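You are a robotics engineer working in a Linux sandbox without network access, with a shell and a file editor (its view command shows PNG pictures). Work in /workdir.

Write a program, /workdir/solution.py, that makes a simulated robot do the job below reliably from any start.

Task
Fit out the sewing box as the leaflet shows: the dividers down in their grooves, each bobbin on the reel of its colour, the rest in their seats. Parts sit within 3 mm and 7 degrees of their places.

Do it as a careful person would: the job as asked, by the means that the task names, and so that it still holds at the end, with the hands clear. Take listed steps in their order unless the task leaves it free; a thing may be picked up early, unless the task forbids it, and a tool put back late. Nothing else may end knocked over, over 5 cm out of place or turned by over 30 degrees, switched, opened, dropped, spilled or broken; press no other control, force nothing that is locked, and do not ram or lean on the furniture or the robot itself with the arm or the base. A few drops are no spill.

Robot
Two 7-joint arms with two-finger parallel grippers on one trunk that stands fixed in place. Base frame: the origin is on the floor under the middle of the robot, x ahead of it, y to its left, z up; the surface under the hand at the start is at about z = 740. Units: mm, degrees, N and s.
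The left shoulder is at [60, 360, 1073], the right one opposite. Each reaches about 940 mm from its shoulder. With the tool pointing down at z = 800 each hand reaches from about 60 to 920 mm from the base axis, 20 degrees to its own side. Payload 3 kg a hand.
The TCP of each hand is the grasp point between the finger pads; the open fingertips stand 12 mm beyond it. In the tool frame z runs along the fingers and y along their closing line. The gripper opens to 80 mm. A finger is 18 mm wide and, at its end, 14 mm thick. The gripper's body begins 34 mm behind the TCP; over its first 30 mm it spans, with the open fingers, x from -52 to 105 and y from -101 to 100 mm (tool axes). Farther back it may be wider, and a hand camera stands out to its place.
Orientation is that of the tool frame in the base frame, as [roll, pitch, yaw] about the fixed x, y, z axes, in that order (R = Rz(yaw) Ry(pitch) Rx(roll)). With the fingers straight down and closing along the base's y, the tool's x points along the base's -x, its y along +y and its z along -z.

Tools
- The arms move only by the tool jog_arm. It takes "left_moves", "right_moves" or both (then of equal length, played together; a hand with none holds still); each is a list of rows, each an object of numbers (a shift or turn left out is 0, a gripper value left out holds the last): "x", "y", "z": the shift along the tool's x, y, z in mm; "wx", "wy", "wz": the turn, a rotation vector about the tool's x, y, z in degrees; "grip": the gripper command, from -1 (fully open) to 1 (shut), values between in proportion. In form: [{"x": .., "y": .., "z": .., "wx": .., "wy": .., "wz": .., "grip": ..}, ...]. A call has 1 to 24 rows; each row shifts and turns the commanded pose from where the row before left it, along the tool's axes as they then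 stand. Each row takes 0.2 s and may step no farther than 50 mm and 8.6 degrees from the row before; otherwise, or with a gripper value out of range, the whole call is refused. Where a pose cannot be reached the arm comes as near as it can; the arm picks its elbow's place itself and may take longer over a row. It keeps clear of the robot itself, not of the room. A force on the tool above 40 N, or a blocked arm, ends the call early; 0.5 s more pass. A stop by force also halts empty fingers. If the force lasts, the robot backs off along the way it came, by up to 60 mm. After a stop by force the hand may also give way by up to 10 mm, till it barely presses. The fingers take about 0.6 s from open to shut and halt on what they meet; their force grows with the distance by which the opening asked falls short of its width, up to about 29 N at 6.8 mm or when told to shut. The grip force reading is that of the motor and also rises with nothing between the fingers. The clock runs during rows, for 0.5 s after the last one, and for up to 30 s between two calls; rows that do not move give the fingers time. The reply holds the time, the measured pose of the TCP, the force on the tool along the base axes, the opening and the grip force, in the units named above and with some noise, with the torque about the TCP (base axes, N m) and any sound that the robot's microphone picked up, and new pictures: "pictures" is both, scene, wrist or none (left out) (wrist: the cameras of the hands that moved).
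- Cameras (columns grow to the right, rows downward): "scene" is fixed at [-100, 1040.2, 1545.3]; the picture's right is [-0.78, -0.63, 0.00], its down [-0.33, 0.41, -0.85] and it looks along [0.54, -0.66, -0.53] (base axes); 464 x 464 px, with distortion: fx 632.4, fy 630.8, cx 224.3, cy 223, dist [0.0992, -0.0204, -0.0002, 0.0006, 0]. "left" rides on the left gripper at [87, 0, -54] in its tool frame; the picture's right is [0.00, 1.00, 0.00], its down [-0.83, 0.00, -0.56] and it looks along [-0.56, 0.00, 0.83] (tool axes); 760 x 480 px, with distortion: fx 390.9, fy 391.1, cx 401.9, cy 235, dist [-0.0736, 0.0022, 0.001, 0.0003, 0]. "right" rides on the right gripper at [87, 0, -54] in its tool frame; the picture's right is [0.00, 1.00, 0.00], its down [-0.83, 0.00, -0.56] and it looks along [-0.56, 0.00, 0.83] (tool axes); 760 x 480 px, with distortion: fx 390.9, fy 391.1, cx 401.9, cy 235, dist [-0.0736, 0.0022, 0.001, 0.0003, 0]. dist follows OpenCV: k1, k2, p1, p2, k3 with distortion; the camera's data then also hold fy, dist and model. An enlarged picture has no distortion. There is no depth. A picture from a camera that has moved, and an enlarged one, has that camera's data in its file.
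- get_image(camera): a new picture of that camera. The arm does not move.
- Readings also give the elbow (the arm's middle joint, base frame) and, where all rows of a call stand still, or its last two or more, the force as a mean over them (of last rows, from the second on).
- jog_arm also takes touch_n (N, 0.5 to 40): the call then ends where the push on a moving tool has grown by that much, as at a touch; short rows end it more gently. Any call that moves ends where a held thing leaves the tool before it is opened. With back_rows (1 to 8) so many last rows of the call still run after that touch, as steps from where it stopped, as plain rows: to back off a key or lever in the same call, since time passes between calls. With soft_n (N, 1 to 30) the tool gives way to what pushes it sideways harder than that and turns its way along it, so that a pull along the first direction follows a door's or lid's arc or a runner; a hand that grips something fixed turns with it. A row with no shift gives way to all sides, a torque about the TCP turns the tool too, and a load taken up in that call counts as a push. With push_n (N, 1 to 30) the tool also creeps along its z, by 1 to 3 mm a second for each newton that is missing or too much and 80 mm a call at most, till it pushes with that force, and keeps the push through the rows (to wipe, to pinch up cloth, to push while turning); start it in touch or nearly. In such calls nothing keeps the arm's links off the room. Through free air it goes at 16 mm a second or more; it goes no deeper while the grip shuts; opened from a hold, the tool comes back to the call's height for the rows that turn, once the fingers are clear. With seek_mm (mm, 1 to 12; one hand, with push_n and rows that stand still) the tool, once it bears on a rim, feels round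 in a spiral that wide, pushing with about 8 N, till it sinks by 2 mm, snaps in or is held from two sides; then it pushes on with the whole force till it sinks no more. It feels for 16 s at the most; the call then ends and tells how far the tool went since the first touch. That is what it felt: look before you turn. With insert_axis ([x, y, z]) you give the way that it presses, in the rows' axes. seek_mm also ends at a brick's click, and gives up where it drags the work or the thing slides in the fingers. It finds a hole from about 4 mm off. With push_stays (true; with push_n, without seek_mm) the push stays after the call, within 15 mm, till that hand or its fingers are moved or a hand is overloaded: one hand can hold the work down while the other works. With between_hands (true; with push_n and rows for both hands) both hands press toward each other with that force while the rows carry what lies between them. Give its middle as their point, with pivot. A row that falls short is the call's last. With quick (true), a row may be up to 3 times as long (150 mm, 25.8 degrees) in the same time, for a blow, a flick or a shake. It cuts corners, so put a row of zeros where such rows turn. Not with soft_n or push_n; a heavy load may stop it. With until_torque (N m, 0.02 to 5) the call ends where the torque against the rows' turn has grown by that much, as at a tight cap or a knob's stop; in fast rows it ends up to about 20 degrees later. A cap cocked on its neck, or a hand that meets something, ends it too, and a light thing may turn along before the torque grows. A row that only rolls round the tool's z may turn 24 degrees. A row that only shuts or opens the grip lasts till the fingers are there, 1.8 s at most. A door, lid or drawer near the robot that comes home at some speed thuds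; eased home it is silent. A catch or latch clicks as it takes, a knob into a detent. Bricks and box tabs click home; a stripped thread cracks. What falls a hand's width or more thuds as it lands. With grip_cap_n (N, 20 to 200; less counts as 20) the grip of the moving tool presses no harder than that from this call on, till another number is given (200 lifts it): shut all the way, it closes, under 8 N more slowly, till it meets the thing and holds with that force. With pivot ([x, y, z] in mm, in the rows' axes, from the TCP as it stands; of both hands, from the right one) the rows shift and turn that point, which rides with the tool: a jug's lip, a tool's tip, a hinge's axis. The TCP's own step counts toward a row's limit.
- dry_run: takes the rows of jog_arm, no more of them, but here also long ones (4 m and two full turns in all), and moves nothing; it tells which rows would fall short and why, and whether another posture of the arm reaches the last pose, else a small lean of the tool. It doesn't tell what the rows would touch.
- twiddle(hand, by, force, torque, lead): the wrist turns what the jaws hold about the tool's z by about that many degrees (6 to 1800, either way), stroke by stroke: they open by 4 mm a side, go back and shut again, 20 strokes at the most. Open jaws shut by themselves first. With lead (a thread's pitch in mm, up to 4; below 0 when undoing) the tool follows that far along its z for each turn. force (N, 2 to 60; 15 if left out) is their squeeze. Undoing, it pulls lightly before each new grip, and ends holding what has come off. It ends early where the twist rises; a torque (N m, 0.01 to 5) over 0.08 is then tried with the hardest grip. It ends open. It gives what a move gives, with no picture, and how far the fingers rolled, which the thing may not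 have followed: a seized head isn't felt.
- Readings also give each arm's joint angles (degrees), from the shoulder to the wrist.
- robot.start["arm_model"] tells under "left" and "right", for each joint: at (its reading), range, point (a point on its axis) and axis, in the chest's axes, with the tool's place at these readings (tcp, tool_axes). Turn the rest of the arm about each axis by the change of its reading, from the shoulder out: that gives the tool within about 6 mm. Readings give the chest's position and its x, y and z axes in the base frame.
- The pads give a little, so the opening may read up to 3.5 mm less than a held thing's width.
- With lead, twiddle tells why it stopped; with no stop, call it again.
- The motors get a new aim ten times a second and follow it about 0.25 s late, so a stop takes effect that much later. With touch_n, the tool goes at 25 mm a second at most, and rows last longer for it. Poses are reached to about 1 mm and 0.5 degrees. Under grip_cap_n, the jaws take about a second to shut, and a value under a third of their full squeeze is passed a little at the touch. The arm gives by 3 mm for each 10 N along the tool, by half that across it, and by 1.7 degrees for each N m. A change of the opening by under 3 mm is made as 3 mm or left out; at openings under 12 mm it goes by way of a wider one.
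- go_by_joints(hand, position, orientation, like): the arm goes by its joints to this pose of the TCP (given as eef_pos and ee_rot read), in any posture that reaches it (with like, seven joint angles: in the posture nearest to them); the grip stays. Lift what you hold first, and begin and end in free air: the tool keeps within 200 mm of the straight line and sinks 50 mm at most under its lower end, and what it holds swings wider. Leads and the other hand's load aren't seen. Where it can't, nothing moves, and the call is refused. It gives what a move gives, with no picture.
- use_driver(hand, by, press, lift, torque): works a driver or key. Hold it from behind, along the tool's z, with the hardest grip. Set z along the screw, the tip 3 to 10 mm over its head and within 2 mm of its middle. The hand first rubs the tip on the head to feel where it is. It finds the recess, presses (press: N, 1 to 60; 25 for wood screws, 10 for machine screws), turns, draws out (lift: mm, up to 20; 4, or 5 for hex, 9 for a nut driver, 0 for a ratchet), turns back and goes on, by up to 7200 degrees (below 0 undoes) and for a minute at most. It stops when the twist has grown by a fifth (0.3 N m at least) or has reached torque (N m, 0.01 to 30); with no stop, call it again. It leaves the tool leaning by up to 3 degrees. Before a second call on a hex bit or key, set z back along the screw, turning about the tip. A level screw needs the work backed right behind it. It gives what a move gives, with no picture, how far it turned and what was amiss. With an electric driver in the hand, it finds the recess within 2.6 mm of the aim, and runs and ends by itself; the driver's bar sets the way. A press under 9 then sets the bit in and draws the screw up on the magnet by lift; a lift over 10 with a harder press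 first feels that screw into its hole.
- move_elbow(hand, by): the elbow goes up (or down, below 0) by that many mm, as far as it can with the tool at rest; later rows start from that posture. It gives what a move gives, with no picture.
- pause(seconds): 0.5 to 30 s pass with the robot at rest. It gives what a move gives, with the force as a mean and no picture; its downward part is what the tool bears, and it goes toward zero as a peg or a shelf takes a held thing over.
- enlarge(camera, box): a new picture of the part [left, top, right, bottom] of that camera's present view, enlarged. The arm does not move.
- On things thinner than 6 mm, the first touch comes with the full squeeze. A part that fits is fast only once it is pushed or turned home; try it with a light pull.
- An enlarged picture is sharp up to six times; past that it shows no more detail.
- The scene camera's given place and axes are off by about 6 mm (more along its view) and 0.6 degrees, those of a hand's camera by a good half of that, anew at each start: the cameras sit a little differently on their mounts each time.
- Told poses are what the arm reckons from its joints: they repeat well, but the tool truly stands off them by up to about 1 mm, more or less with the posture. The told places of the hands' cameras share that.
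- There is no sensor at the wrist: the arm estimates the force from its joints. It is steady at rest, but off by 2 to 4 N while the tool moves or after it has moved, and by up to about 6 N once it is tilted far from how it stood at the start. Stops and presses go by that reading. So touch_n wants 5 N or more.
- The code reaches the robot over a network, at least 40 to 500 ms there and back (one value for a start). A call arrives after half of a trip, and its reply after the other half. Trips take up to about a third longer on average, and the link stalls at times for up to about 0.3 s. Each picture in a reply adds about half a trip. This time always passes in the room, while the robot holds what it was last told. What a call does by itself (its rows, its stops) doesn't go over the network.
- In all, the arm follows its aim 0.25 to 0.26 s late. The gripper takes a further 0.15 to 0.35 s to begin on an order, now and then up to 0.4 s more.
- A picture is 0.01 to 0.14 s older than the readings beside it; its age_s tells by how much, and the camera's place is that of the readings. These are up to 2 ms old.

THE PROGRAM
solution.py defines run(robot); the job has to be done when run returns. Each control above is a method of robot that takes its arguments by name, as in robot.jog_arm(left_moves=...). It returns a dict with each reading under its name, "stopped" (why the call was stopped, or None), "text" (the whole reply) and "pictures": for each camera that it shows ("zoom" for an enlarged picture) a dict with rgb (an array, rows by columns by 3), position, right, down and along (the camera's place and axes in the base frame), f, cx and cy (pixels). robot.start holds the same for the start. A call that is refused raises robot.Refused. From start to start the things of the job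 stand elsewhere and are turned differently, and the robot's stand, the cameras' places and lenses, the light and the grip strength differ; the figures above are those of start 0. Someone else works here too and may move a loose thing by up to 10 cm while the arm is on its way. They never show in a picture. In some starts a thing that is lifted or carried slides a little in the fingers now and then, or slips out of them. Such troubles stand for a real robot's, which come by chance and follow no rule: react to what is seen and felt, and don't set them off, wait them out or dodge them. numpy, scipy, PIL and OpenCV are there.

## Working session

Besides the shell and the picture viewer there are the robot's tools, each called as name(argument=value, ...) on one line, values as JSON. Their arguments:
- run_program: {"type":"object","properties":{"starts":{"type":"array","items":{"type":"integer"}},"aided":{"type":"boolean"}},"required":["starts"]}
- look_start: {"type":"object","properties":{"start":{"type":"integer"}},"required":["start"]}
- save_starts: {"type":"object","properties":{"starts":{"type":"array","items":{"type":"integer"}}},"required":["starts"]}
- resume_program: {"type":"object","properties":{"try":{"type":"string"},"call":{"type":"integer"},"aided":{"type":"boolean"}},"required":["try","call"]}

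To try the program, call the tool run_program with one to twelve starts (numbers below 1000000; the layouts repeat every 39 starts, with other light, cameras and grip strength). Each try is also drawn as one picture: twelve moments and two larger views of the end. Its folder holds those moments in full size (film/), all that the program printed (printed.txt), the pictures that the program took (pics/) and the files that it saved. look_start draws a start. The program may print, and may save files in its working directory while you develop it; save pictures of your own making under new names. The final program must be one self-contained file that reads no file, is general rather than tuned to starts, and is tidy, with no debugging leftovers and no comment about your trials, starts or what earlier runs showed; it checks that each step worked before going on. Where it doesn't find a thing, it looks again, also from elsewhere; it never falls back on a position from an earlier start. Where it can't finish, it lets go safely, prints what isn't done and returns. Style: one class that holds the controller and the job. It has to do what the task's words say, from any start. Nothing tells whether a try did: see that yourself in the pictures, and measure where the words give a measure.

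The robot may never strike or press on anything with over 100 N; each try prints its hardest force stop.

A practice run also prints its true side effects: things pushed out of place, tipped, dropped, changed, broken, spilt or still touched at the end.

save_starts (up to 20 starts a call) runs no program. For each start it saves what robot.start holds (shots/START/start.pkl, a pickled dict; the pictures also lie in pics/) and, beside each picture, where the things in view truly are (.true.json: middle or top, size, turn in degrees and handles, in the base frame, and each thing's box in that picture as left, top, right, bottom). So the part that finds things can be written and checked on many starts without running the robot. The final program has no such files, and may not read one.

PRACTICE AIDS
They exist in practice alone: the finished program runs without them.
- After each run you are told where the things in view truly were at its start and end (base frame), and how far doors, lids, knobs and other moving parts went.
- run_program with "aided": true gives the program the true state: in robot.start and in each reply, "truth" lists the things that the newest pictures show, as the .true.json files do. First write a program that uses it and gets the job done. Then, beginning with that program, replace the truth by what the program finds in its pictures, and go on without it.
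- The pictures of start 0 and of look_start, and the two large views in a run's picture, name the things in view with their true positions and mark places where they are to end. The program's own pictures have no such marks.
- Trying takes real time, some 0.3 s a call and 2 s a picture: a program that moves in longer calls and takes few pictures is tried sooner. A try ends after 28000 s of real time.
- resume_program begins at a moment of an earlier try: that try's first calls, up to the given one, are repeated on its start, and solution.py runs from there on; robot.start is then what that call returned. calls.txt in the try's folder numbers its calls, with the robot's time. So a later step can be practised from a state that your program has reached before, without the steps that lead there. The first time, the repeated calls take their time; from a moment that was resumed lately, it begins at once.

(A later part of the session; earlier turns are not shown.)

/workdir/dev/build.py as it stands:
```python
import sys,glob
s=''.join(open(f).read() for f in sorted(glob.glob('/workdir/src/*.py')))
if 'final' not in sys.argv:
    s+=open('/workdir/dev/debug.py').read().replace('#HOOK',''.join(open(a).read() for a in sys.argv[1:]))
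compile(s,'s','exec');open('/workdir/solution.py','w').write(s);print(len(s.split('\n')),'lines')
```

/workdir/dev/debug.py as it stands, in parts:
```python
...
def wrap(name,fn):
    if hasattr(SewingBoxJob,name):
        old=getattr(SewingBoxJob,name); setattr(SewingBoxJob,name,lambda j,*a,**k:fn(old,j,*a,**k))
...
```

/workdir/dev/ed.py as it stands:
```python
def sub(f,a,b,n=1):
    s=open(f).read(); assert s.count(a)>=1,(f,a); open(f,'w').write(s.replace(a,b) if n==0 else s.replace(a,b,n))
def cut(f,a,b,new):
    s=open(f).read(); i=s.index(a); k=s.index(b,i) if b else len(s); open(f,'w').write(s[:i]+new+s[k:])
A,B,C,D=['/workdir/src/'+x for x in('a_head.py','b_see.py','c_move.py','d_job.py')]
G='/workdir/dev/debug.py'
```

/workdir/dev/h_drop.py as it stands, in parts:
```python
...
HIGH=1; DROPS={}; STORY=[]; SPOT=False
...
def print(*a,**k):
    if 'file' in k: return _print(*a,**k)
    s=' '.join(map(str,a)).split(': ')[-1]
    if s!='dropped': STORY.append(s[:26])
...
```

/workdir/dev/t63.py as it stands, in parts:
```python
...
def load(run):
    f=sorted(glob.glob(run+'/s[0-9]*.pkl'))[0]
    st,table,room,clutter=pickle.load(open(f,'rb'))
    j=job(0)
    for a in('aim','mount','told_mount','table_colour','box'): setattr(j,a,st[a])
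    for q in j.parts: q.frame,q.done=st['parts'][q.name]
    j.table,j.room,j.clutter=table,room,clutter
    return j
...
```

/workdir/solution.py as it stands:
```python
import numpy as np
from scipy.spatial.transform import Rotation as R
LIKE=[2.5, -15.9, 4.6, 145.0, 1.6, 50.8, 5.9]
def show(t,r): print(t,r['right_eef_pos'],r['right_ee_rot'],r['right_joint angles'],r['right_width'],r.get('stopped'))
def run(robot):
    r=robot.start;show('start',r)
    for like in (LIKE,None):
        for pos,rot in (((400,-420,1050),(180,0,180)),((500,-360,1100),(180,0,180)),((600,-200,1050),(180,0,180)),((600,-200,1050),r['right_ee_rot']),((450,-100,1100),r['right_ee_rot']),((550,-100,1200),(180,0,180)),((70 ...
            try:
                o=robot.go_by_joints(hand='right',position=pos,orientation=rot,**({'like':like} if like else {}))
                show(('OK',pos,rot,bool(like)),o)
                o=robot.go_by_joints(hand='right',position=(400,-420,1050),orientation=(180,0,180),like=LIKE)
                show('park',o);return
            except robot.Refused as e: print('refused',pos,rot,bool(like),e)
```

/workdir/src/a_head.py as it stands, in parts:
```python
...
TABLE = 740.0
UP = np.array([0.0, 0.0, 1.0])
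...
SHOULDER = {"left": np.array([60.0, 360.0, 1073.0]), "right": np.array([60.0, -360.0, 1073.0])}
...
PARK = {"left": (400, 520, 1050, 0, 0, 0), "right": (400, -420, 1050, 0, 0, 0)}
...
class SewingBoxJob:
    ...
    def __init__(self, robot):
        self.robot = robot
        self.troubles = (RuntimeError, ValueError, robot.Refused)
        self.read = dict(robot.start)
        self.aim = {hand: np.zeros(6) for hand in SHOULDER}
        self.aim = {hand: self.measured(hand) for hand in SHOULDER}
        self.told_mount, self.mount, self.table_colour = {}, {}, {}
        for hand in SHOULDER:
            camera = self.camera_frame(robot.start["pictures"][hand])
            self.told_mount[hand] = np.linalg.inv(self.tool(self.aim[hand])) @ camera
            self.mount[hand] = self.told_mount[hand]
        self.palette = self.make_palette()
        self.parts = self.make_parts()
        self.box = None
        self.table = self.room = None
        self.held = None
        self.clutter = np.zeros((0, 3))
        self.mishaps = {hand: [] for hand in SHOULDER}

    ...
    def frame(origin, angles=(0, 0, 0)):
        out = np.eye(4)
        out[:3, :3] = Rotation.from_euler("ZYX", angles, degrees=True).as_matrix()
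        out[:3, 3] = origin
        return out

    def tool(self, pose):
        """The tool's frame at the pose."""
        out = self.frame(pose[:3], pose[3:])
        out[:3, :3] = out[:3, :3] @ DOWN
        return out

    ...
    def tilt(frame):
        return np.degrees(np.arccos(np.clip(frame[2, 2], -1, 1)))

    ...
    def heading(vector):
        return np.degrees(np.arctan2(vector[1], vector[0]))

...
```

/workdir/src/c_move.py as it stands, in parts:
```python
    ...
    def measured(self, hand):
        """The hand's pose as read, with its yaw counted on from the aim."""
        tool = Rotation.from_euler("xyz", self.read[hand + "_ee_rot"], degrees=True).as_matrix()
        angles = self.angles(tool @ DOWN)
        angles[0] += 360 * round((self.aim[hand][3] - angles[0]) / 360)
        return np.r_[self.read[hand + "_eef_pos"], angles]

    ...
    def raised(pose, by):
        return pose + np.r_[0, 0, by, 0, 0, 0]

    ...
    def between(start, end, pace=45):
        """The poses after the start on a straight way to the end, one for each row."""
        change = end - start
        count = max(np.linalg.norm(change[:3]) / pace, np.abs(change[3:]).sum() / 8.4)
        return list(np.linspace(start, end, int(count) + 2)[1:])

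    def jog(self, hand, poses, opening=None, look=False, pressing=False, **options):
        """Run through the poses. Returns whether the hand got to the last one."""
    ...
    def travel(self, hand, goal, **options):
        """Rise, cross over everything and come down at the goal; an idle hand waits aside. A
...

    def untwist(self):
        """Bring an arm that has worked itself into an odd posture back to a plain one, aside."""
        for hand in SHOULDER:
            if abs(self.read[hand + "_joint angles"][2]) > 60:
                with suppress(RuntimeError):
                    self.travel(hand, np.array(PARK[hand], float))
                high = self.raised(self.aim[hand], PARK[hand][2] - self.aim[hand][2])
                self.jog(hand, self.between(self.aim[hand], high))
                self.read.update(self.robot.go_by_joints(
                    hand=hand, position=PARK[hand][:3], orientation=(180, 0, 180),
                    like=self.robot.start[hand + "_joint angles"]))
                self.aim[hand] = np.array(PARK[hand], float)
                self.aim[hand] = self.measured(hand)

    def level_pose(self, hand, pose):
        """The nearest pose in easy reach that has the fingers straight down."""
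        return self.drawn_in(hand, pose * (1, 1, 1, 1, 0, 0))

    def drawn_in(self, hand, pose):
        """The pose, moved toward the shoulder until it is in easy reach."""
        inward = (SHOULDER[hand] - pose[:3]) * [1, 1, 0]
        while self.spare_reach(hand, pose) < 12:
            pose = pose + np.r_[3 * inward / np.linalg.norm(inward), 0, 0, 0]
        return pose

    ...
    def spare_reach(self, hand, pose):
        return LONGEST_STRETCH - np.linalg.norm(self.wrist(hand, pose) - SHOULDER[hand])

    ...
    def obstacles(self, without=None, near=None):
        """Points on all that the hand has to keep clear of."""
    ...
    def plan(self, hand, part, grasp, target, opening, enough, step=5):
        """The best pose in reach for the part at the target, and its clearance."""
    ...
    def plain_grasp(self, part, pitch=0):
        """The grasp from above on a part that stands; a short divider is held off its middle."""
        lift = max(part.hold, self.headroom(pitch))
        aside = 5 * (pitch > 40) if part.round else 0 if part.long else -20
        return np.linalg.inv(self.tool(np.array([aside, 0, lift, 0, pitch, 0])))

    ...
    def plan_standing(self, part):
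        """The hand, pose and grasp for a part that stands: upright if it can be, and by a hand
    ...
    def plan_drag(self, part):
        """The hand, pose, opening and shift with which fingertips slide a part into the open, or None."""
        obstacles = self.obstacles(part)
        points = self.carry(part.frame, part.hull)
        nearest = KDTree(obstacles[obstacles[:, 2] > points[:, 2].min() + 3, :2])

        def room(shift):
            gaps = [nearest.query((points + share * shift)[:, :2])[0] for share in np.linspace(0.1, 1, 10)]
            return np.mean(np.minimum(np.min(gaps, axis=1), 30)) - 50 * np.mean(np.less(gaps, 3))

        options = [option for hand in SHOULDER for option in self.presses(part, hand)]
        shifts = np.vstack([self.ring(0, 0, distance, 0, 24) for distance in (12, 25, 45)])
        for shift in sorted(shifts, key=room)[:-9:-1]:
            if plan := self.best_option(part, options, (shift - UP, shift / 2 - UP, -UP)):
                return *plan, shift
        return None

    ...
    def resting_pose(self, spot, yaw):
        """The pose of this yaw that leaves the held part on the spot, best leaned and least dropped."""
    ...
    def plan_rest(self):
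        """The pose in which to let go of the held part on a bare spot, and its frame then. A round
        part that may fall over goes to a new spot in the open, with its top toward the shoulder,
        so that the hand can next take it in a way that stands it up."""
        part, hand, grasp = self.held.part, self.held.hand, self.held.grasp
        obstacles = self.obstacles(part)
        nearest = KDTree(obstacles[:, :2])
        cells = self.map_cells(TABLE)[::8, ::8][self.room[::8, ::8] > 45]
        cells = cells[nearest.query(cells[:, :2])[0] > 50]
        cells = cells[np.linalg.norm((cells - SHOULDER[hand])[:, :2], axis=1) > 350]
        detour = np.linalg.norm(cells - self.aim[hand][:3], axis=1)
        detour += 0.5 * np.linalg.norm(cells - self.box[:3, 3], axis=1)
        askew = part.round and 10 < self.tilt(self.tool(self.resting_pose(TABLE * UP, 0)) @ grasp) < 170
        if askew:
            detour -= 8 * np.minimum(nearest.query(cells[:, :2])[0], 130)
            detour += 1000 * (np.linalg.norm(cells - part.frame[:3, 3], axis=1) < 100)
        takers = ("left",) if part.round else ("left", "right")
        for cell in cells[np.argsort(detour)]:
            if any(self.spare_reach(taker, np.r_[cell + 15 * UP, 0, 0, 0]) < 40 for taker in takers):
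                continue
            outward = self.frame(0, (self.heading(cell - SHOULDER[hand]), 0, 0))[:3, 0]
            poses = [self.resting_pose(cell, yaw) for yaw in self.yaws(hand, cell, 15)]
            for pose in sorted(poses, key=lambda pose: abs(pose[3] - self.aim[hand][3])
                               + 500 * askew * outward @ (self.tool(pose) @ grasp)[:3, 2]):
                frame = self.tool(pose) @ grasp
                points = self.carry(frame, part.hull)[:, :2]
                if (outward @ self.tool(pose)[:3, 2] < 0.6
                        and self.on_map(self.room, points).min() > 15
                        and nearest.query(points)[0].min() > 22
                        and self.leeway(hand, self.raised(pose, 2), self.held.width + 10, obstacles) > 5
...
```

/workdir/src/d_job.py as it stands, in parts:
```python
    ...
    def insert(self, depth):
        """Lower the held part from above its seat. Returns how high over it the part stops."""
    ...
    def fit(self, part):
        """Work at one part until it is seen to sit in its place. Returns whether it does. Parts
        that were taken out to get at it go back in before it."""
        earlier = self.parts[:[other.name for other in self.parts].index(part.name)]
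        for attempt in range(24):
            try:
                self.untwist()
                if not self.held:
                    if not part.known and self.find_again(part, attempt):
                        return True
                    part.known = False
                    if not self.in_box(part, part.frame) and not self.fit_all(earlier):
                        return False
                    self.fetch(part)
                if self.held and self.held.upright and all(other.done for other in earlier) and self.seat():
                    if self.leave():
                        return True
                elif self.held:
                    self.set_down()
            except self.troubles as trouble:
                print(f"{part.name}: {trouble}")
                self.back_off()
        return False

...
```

```bash
cd /workdir && cat > dev/h_free.py <<'E'
def w_init9(old,j,robot):
    robot.start={**robot.start,'pictures':{h:dict(position=np.zeros(3),right=np.eye(3)[0],down=np.eye(3)[1],along=np.eye(3)[2]) for h in SHOULDER}}
    old(j,robot)
wrap('__init__',w_init9)
LIKE=[2.5, -15.9, 4.6, 145.0, 1.6, 50.8, 5.9]
def w_run9(old,j):
    h='right'
    def show(t): print(t,j.measured(h).round(),j.read['right_joint angles'],j.read['right_elbow'],j.read['right_width'],j.read.get('stopped'))
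    def home():
        for pos in ((400,-420,1050),(600,-360,1150)):
            try:
                j.read.update(j.robot.go_by_joints(hand=h,position=pos,orientation=(180,0,180),like=LIKE));show('HOME');return True
            except j.robot.Refused as e: print('refused')
    show('start')
    for step in STEPS:
        if step[0]=='elbow':
            try: j.read.update(j.robot.move_elbow(hand=h,by=step[1]))
            except j.robot.Refused as e: print(e)
        else:
            j.aim[h]=j.measured(h);j.jog(h,j.between(j.aim[h],j.aim[h]+np.array(step,float),20))
        show(step)
        if home(): return
wrap('run',w_run9)
STEPS=[('elbow',150),(0,0,60,0,-30,0),(60,40,100,0,-20,0),(60,40,100,0,0,0),('elbow',150),(60,0,100,0,0,0)]
E
python3 dev/build.py dev/h_free.py
```

```text
1900 lines
```

resume_program(try="055_start32", call=301)

```text
start 32: the program ran to its end; ended at 949 s after 18 calls; force stops 0; side effects: sew thimble is still touched; picture: runs/059_start32/film.png
truly, at the start (base frame, mm): sewing box middle [491.0, 53.0, 774.0], turned -4.0 degrees; long divider middle [690.0, 389.0, 759.0], turned -3.0 degrees; short divider middle [689.0, 353.0, 759.0], turned -3.0 degrees; short divider middle [687.0, 317.0, 759.0], turned -3.0 degrees; red cotton reel middle [567.0, -106.0, 760.0], turned -78.0 degrees; red bobbin middle [755.0, -110.0, 746.0], turned 147.0 degrees; yellow cotton reel middle [345.0, -82.0, 760.0], turned -122.0 degrees; yellow bobbin middle [557.0, -156.0, 746.0], turned -25.0 degrees; green cotton reel middle [385.0, -195.0, 760.0], turned -145.0 degrees; green bobbin middle [722.0, -191.0, 746.0], turned 18.0 degrees; blue cotton reel middle [624.0, 186.0, 760.0], turned 151.0 degrees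; blue bobbin middle [577.0, -376.0, 746.0], turned 129.0 degrees; purple cotton reel middle [727.0, 2.0, 760.0], turned 0.0 degrees; purple bobbin middle [419.0, -130.0, 746.0], turned -88.0 degrees; needle tube middle [516.0, -160.0, 772.0], turned 16.0 degrees; round tape measure middle [606.0, -232.0, 750.0], turned 165.0 degrees
truly, at the end (base frame, mm): sewing box middle [490.0, 53.0, 774.0], turned -3.0 degrees; long divider middle [490.0, 53.0, 765.0], turned -3.0 degrees; short divider middle [446.0, 56.0, 765.0], turned -93.0 degrees; short divider middle [535.0, 51.0, 765.0], turned -93.0 degrees; red cotton reel middle [384.0, 99.0, 772.0], turned -93.0 degrees; red bobbin middle [384.0, 99.0, 798.0], turned 173.0 degrees; yellow cotton reel middle [425.0, 97.0, 772.0], turned -91.0 degrees; yellow bobbin middle [425.0, 97.0, 798.0], turned 64.0 degrees; green cotton reel middle [472.0, 94.0, 772.0], turned -151.0 degrees; green bobbin middle [472.0, 94.0, 798.0], turned 47.0 degrees; blue cotton reel middle [561.0, 89.0, 772.0], turned 166.0 degrees; blue bobbin middle [561.0, 89.0, 798.0], turned 151.0 degrees; purple cotton reel middle [602.0, 86.0, 772.0], turned 6.0 degrees; purple bobbin middle [602.0, 87.0, 798.0], turned -83.0 degrees; needle tube middle [516.0, -160.0, 772.0], turned 16.0 degrees; round tape measure middle [606.0, -232.0, 750.0], turned 165.0 degrees
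start [ 337. -143.  880. -155.    2.   -1.] [-111.4, -15.1, 144.2, 134.1, -162.7, -32.8, -5.7] [159.0, -241.0, 1361.0] 19.4 None
('elbow', 150) [ 337. -143.  880. -155.    2.   -1.] [-111.4, -15.1, 144.2, 134.1, -162.7, -32.8, -5.7] [159.0, -241.0, 1361.0] 19.4 None
refused
refused
(0, 0, 60, 0, -30, 0) [ 337. -143.  881. -155.    2.   -1.] [-111.2, -15.0, 144.1, 134.1, -162.8, -32.9, -5.6] [158.1, -240.8, 1361.0] 19.4 None
refused
refused
(60, 40, 100, 0, -20, 0) [ 338. -143.  881. -155.    2.   -1.] [-111.2, -15.0, 144.0, 133.9, -162.9, -33.0, -5.6] [158.1, -240.8, 1361.0] 19.4 None
refused
refused
(60, 40, 100, 0, 0, 0) [ 343. -140.  890. -155.    3.   -1.] [-110.6, -13.6, 143.1, 133.7, -163.3, -32.9, -5.4] [155.0, -247.9, 1364.9] 19.4 None
refused
refused
('elbow', 150) [ 343. -141.  890. -155.    3.   -1.] [-110.6, -13.6, 143.1, 133.8, -163.3, -32.9, -5.5] [155.0, -247.9, 1364.9] 19.4 None
refused
refused
(60, 0, 100, 0, 0, 0) [ 345. -141.  892. -155.    4.   -1.] [-110.3, -13.1, 142.7, 133.9, -163.6, -32.6, -5.3] [154.0, -250.0, 1366.0] 19.4 None
refused
refused
#6 end 948.9 cpu 0
```

```bash
cd /workdir && sed -i "s/^STEPS=.*/STEPS=[('elbow',-100),(0,0,0,0,25,0),(60,40,100,0,20,0),(60,40,100,0,20,0),(60,40,100,0,20,0),('elbow',-150),(60,0,100,0,0,0)]/" dev/h_free.py; python3 dev/build.py dev/h_free.py
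```

```text
1900 lines
```

resume_program(try="055_start32", call=301)

```text
start 32: the program ran to its end; ended at 956 s after 11 calls; force stops 0; side effects: sew thimble is still touched; picture: runs/060_start32/film.png
truly, at the start (base frame, mm): sewing box middle [491.0, 53.0, 774.0], turned -4.0 degrees; long divider middle [690.0, 389.0, 759.0], turned -3.0 degrees; short divider middle [689.0, 353.0, 759.0], turned -3.0 degrees; short divider middle [687.0, 317.0, 759.0], turned -3.0 degrees; red cotton reel middle [567.0, -106.0, 760.0], turned -78.0 degrees; red bobbin middle [755.0, -110.0, 746.0], turned 147.0 degrees; yellow cotton reel middle [345.0, -82.0, 760.0], turned -122.0 degrees; yellow bobbin middle [557.0, -156.0, 746.0], turned -25.0 degrees; green cotton reel middle [385.0, -195.0, 760.0], turned -145.0 degrees; green bobbin middle [722.0, -191.0, 746.0], turned 18.0 degrees; blue cotton reel middle [624.0, 186.0, 760.0], turned 151.0 degrees; blue bobbin middle [577.0, -376.0, 746.0], turned 129.0 degrees; purple cotton reel middle [727.0, 2.0, 760.0], turned 0.0 degrees; purple bobbin middle [419.0, -130.0, 746.0], turned -88.0 degrees; needle tube middle [516.0, -160.0, 772.0], turned 16.0 degrees; round tape measure middle [606.0, -232.0, 750.0], turned 165.0 degrees
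truly, at the end (base frame, mm): sewing box middle [490.0, 53.0, 774.0], turned -3.0 degrees; long divider middle [490.0, 53.0, 765.0], turned -3.0 degrees; short divider middle [446.0, 56.0, 765.0], turned -93.0 degrees; short divider middle [535.0, 51.0, 765.0], turned -93.0 degrees; red cotton reel middle [384.0, 99.0, 772.0], turned -93.0 degrees; red bobbin middle [384.0, 99.0, 798.0], turned 173.0 degrees; yellow cotton reel middle [425.0, 97.0, 772.0], turned -91.0 degrees; yellow bobbin middle [425.0, 97.0, 798.0], turned 64.0 degrees; green cotton reel middle [472.0, 94.0, 772.0], turned -151.0 degrees; green bobbin middle [472.0, 94.0, 798.0], turned 47.0 degrees; blue cotton reel middle [561.0, 89.0, 772.0], turned 166.0 degrees; blue bobbin middle [561.0, 89.0, 798.0], turned 151.0 degrees; purple cotton reel middle [602.0, 86.0, 772.0], turned 6.0 degrees; purple bobbin middle [602.0, 87.0, 798.0], turned -83.0 degrees; needle tube middle [516.0, -160.0, 772.0], turned 16.0 degrees; round tape measure middle [606.0, -232.0, 750.0], turned 165.0 degrees
start [ 337. -143.  880. -155.    2.   -1.] [-111.4, -15.1, 144.2, 134.1, -162.7, -32.8, -5.7] [159.0, -241.0, 1361.0] 19.4 None
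('elbow', -100) [ 337. -143.  880. -155.    2.   -1.] [-111.4, -15.1, 144.2, 134.1, -162.7, -32.8, -5.7] [159.0, -241.0, 1361.0] 19.4 None
refused
refused
(0, 0, 0, 0, 25, 0) [ 338. -142.  879. -155.   27.   -0.] [-35.8, -7.4, 73.3, 151.4, -164.8, -4.8, -1.1] [92.0, -286.0, 1389.0] 19.4 None
refused
refused
(60, 40, 100, 0, 20, 0) [ 398. -103.  980. -155.   47.   -1.] [6.7, -16.4, 28.5, 149.7, -155.3, 1.4, -13.0] [35.9, -323.0, 1397.0] 19.4 None
refused
refused
(60, 40, 100, 0, 20, 0) [ 458.  -64. 1080. -156.   67.   -1.] [17.0, -19.6, 18.7, 144.5, -155.1, 13.0, -14.7] [21.0, -343.9, 1397.0] 19.4 None
#5 by joints right [-5.3, -35.5, -4.5, 155.5, -2.8, 60.1, -7.9]
HOME [ 400. -420. 1050.    0.    0.    0.] [-5.3, -35.5, -4.5, 155.5, -2.8, 60.1, -7.9] [-57.1, -355.9, 1378.0] 19.4 None
#5 end 955.5 cpu 0
```

```bash
cd /workdir && PYTHONPATH=dev python3 - <<'E'
from ed import *
cut(C,'''    def untwist(self):''','''    def level_pose(''','''    def untwist(self, hand):
        """If the arm has worked itself into an odd posture, bring it back to a plain one, aside.
        A wrist that has flipped over comes free as the hand rises and swings its fingers outward."""
        joints = np.abs(self.read[hand + "_joint angles"])
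        if joints[2] < 60 and joints[4] < 120:
            return
        with suppress(RuntimeError):
            self.travel(hand, np.array(PARK[hand], float))
        step = self.raised(np.zeros(6), PARK[hand][2] - self.aim[hand][2])
        for _ in range(6):
            self.jog(hand, self.between(self.aim[hand], self.aim[hand] + step))
            with suppress(self.robot.Refused):
                self.read.update(self.robot.go_by_joints(
                    hand=hand, position=PARK[hand][:3], orientation=(180, 0, 180),
                    like=self.robot.start[hand + "_joint angles"]))
                self.aim[hand] = np.array(PARK[hand], float)
                self.aim[hand] = self.measured(hand)
                return
            outward = self.outward(hand, self.aim[hand][:3])
            ahead, aside, _ = outward @ self.frame(0, (self.aim[hand][3], 0, 0))[:3, :3]
            step = np.r_[40 * outward + 60 * UP, 0, -17 * ahead, 17 * aside]

    @staticmethod
    def outward(hand, point):
        """The level direction from the hand's shoulder to the point."""
        arm = (point - SHOULDER[hand]) * (1, 1, 0)
        return arm / np.linalg.norm(arm)

''')
sub(C,'''        inward = (SHOULDER[hand] - pose[:3]) * [1, 1, 0]
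        while self.spare_reach(hand, pose) < 12:
            pose = pose + np.r_[3 * inward / np.linalg.norm(inward), 0, 0, 0]
''','''        while self.spare_reach(hand, pose) < 12:
            pose = pose - np.r_[3 * self.outward(hand, pose[:3]), 0, 0, 0]
''')
sub(C,'''            outward = self.frame(0, (self.heading(cell - SHOULDER[hand]), 0, 0))[:3, 0]
''','''            outward = self.outward(hand, cell)
''')
sub(D,'''                self.untwist()
''','''                for hand in SHOULDER:
                    self.untwist(hand)
''')
E
python3 dev/build.py dev/h_stuck.py; python3 dev/lint.py
```

```text
1908 lines
unused methods set()
unknown self attrs set()
unused globals set()
box_edges unused {'frame', 'view'} missing set()
```

resume_program(try="055_start32", call=301, aided=true)

```text
start 32: the program ran to its end; ended at 1048 s after 38 calls; force stops 0; side effects: none; picture: runs/061_start32/film.png
truly, at the start (base frame, mm): sewing box middle [491.0, 53.0, 774.0], turned -4.0 degrees; long divider middle [690.0, 389.0, 759.0], turned -3.0 degrees; short divider middle [689.0, 353.0, 759.0], turned -3.0 degrees; short divider middle [687.0, 317.0, 759.0], turned -3.0 degrees; red cotton reel middle [567.0, -106.0, 760.0], turned -78.0 degrees; red bobbin middle [755.0, -110.0, 746.0], turned 147.0 degrees; yellow cotton reel middle [345.0, -82.0, 760.0], turned -122.0 degrees; yellow bobbin middle [557.0, -156.0, 746.0], turned -25.0 degrees; green cotton reel middle [385.0, -195.0, 760.0], turned -145.0 degrees; green bobbin middle [722.0, -191.0, 746.0], turned 18.0 degrees; blue cotton reel middle [624.0, 186.0, 760.0], turned 151.0 degrees; blue bobbin middle [577.0, -376.0, 746.0], turned 129.0 degrees; purple cotton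 reel middle [727.0, 2.0, 760.0], turned 0.0 degrees; purple bobbin middle [419.0, -130.0, 746.0], turned -88.0 degrees; needle tube middle [516.0, -160.0, 772.0], turned 16.0 degrees; round tape measure middle [606.0, -232.0, 750.0], turned 165.0 degrees
truly, at the end (base frame, mm): sewing box middle [490.0, 53.0, 774.0], turned -3.0 degrees; long divider middle [490.0, 53.0, 765.0], turned -3.0 degrees; short divider middle [446.0, 56.0, 765.0], turned -93.0 degrees; short divider middle [535.0, 51.0, 765.0], turned -93.0 degrees; red cotton reel middle [384.0, 99.0, 772.0], turned -93.0 degrees; red bobbin middle [384.0, 99.0, 798.0], turned 173.0 degrees; yellow cotton reel middle [425.0, 97.0, 772.0], turned -91.0 degrees; yellow bobbin middle [425.0, 97.0, 798.0], turned 64.0 degrees; green cotton reel middle [472.0, 94.0, 772.0], turned -151.0 degrees; green bobbin middle [472.0, 94.0, 798.0], turned 47.0 degrees; blue cotton reel middle [561.0, 89.0, 772.0], turned 166.0 degrees; blue bobbin middle [561.0, 89.0, 798.0], turned 151.0 degrees; purple cotton reel middle [602.0, 86.0, 772.0], turned 6.0 degrees; purple bobbin middle [602.0, 87.0, 798.0], turned -83.0 degrees; needle tube middle [516.0, -160.0, 772.0], turned 16.0 degrees; round tape measure middle [606.0, -232.0, 750.0], turned 165.0 degrees
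[-111.4, -15.1, 144.2, 134.1, -162.7, -32.8, -5.7] {'left': array([ 400.4,  520. , 1050. ,   -0.3,    0. ,   -0.1]), 'right': array([ 336.9, -143.1,  879.9, -154.9,    1.8,   -0.8])}
#6 by joints right [-5.7, -35.5, -4.2, 155.6, -2.7, 60.0, -7.9]
#6 set_down
fit True
#35 end 1047.6 cpu 5
```

```bash
cd /workdir; cat > dev/t66.py <<'E'
# nominal plans: v12 against the present source
import sys; sys.path.insert(0,'/workdir/dev')
from t63 import *
O={};exec(compile(''.join(open(f).read() for f in sorted(glob.glob('/workdir/src_v12/*.py'))),'old','exec'),O)
def plans(j):
    out=[]
    for p in j.parts:
        if p.frame is not None:
            pl=j.plan_standing(p)
            if pl:
                h,pose,g=pl;gap,sp=j.plan(h,p,j.plain_grasp(p,round(pose[4])) if p.round else g,j.box@p.seat,(p.width,p.width+5),4)
                out.append((p.name,h,int(round(pose[3])),int(round(pose[4])),gap>0,None if sp is None else int(sp[3])))
            else: out.append((p.name,None))
        p.frame=j.box@p.seat;p.done=True
    return out
def one(run):
    a=plans(load(run));j=load(run);j.__class__=O['SewingBoxJob'];b=plans(j)
    return [(run[-9:],y,x) for x,y in zip(a,b) if x!=y]
if __name__=='__main__':
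    runs=sorted(glob.glob('/workdir/runs/037_*')+glob.glob('/workdir/runs/038_*')+glob.glob('/workdir/runs/04[1-4]_*')+glob.glob('/workdir/runs/055_*'))
    runs=list({int(r.split('start')[1])%39:r for r in runs if glob.glob(r+'/s0*.pkl')}.values());print(len(runs))
    with Pool(2) as P:
        for r in sum(P.map(one,runs,1),[]): print(*r)
E
export OMP_NUM_THREADS=1; timeout 280 python3 dev/t66.py;  timeout 290 python3 dev/t64.py 6 24 "needle tube" "thimble"
```

```text
28
_start296 ('blue bobbin', 'left', -24, 0, np.True_, -19) ('blue bobbin', 'left', -24, 10, np.True_, -9)
41_start3 ('red reel', 'left', -27, 0, np.True_, 7) ('red reel', 'left', -27, 0, np.True_, 2)
needle tube [('1', 83), ('2', 45), ('3', 10), ('4', 2), ('5', 1), ('6', 1), ('7', 1), ('drag', 1)]
thimble [('1', 86), ('2', 51), ('3', 5), ('5', 1), ('loop', 1)]
_start122 thimble 3 [('l', 44, 30, 19, 56, 63, (400, 480)), ('l', 24, 0, 19, 56, 34, (500, 540)), ('l', 14, -20, 19, 56, 13, (420, 480))]
_start168 thimble 3 [('l', -173, 0, 101, 0, 90, (400, 500)), ('l', 16, 0, 26, 56, 33, (380, 600)), ('l', 16, -20, 11, 56, 13, (400, 500))]
_start168 thimble 3 [('l', 46, 10, 41, 56, 44, (380, 520)), ('l', 36, 0, 41, 56, 34, (440, 620)), ('l', 36, -20, 41, 56, 13, (400, 540))]
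_start216 needle tube 5 [('l', -8, 0, -103, 0, 90, (401, 200)), ('l', -8, 0, -58, 72, 18, (340, 140)), ('l', -48, 0, -58, 72, 17, (400, 220)), ('l', -58, 0, -58, 72, 18, (380, 100))]
_start256 needle tube 6 [('l', 30, 0, 45, 72, 17, (420, 460)), ('l', 50, 0, 45, 72, 17, (360, 560)), ('l', 40, 0, 45, 72, 17, (400, 480)), ('l', 40, 0, 45, 72, 17, (420, 400))]
_start256 needle tube 3 [('l', -189, 0, -59, 72, 18, (340, 140)), ('l', -59, 0, -59, 72, 18, (320, 20)), ('l', -49, -20, -44, 70, 0, (340, 60))]
_start336 needle tube 3 [('l', -49, 0, -59, 72, 18, (340, 120)), ('l', -59, 0, -59, 72, 17, (340, -20)), ('l', -59, -20, -59, 69, 0, (340, 20))]
_start376 thimble 3 [('l', 26, 10, 21, 56, 43, (380, 540)), ('l', 26, 0, 36, 56, 33, (420, 640)), ('l', 36, -20, 36, 56, 14, (380, 560))]
_start376 needle tube 3 [('l', -53, 20, 36, 72, 37, (380, 540)), ('l', 36, 0, 36, 72, 17, (400, 660)), ('l', 36, -20, 36, 69, 0, (400, 620))]
_start456 needle tube 3 [('l', -93, 0, 121, 0, 90, (361, 560)), ('l', 26, 0, 31, 72, 18, (360, 680)), ('l', 36, -20, 31, 70, 0, (360, 640))]
_start496 needle tube 3 [('l', 53, 40, 53, 72, 57, (420, 421)), ('l', 53, 0, 53, 72, 18, (400, 540)), ('l', 63, -10, 68, 72, 7, (400, 480))]
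_start496 needle tube 3 [('l', 83, 0, 53, 72, 17, (420, 420)), ('l', 53, 0, 53, 72, 18, (400, 540)), ('l', 53, -10, 53, 72, 7, (400, 480))]
_start543 needle tube 3 [('l', -34, 0, 50, 72, 17, (420, 400)), ('l', 55, 0, 65, 72, 17, (540, 420)), ('l', 65, -20, 65, 70, 0, (520, 360))]
_start583 needle tube 7 [('l', -197, 0, -57, 72, 17, (380, 200)), ('l', -57, 0, -57, 72, 18, (320, 100)), ('l', -57, 0, -57, 72, 17, (380, 180)), ('l', -67, 0, -57, 72, 18, (320, 80))]
_start704 needle tube 3 [('l', 0, 0, -104, 0, 90, (421, 240)), ('l', -19, 0, -59, 72, 17, (420, 340)), ('l', -69, -20, -74, 70, 0, (440, 340))]
_start744 needle tube 3 [('l', 63, 30, 38, 72, 47, (361, 580)), ('l', 43, 0, 38, 72, 17, (360, 700)), ('l', 33, -20, 38, 70, 0, (360, 660))]
_start784 thimble 5 [('l', -36, 10, -161, -20, 59, (420, 400)), ('l', 13, 0, 18, 56, 34, (400, 500)), ('l', 13, 0, 3, 56, 34, (420, 400)), ('l', -6, 0, 3, 56, 33, (440, 500))]
_start784 needle tube 4 [('l', -56, 0, -56, 72, 17, (320, 80)), ('l', -56, 0, -56, 72, 18, (360, 160)), ('l', -56, 0, -56, 72, 18, (340, 40)), ('l', -56, -20, -56, 69, 0, (360, 80))]
_start865 thimble loop [('l', 44, 0, 24, 56, 33, (400, 460)), ('l', 24, 0, 9, 56, 33, (420, 340)), ('l', 14, 0, 9, 56, 33, (400, 460)), ('l', 4, 0, -5, 56, 33, (420, 340))]
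_start865 needle tube 4 [('l', -115, 0, 84, 0, 90, (421, 360)), ('l', -5, 0, 39, 72, 17, (400, 460)), ('l', 34, 0, 54, 72, 17, (420, 340)), ('l', 54, -10, 54, 72, 7, (420, 280))]
_start946 thimble 3 [('l', -21, 10, -1, 56, 43, (420, 400)), ('l', -1, 0, 13, 56, 33, (440, 500)), ('l', 18, -20, 28, 56, 14, (420, 400))]
_start986 needle tube 3 [('l', 22, 20, -142, -20, 49, (381, 540)), ('l', 42, 0, 37, 72, 17, (400, 660)), ('l', 42, -20, 37, 70, 0, (400, 620))]
184.138267993927
```

```bash
cd /workdir && PYTHONPATH=dev python3 - <<'E'
from ed import *
line='''        askew = part.round and 10 < self.tilt(self.tool(self.resting_pose(TABLE * UP, 0)) @ grasp) < 170
'''
sub(C,line,'')
sub(C,'''        obstacles = self.obstacles(part)
        nearest = KDTree(obstacles[:, :2])
        cells = self.map_cells''',line+'''        obstacles = self.obstacles(part)
        nearest = KDTree(obstacles[:, :2])
        cells = self.map_cells''')
sub(C,'axis=1) > 350]','axis=1) > (450 if askew else 350)]')
E
export OMP_NUM_THREADS=1; timeout 570 python3 dev/t64.py 8 24 "needle tube" "thimble" "green reel"
```

```text
needle tube [('1', 100), ('2', 91), ('3', 1)]
thimble [('1', 118), ('2', 72), ('3', 1), ('drag', 1)]
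green reel [('1', 153), ('2', 39)]
_start583 thimble 3 [('l', -27, 0, -177, 56, 33, (400, 60)), ('l', -177, 0, -132, 56, 34, (460, -220)), ('l', -137, -20, -177, 56, 13, (400, 60))]
_start825 needle tube 3 [('l', -66, 0, -101, 72, 17, (540, -40)), ('l', -106, 0, -71, 72, 18, (440, 0)), ('l', -76, -20, -71, 69, 0, (460, 40))]
359.8902733325958
```

```bash
cd /workdir && cat > dev/c1.py <<'E'
SEED='h';CAP=13;LOW=0.25;HIGH=0.6;SPOT=False;WHICH=['needle tube','thimble','yellow reel','pincushion'];ONLY=['divider','reel','bobbin','thimble','tube','pincushion']
E
python3 dev/build.py dev/h_drop.py dev/c1.py; python3 dev/lint.py; awk 'length>115' src/*.py
```

```text
1942 lines
unused methods set()
unknown self attrs set()
unused globals set()
box_edges unused {'view', 'frame'} missing set()
```

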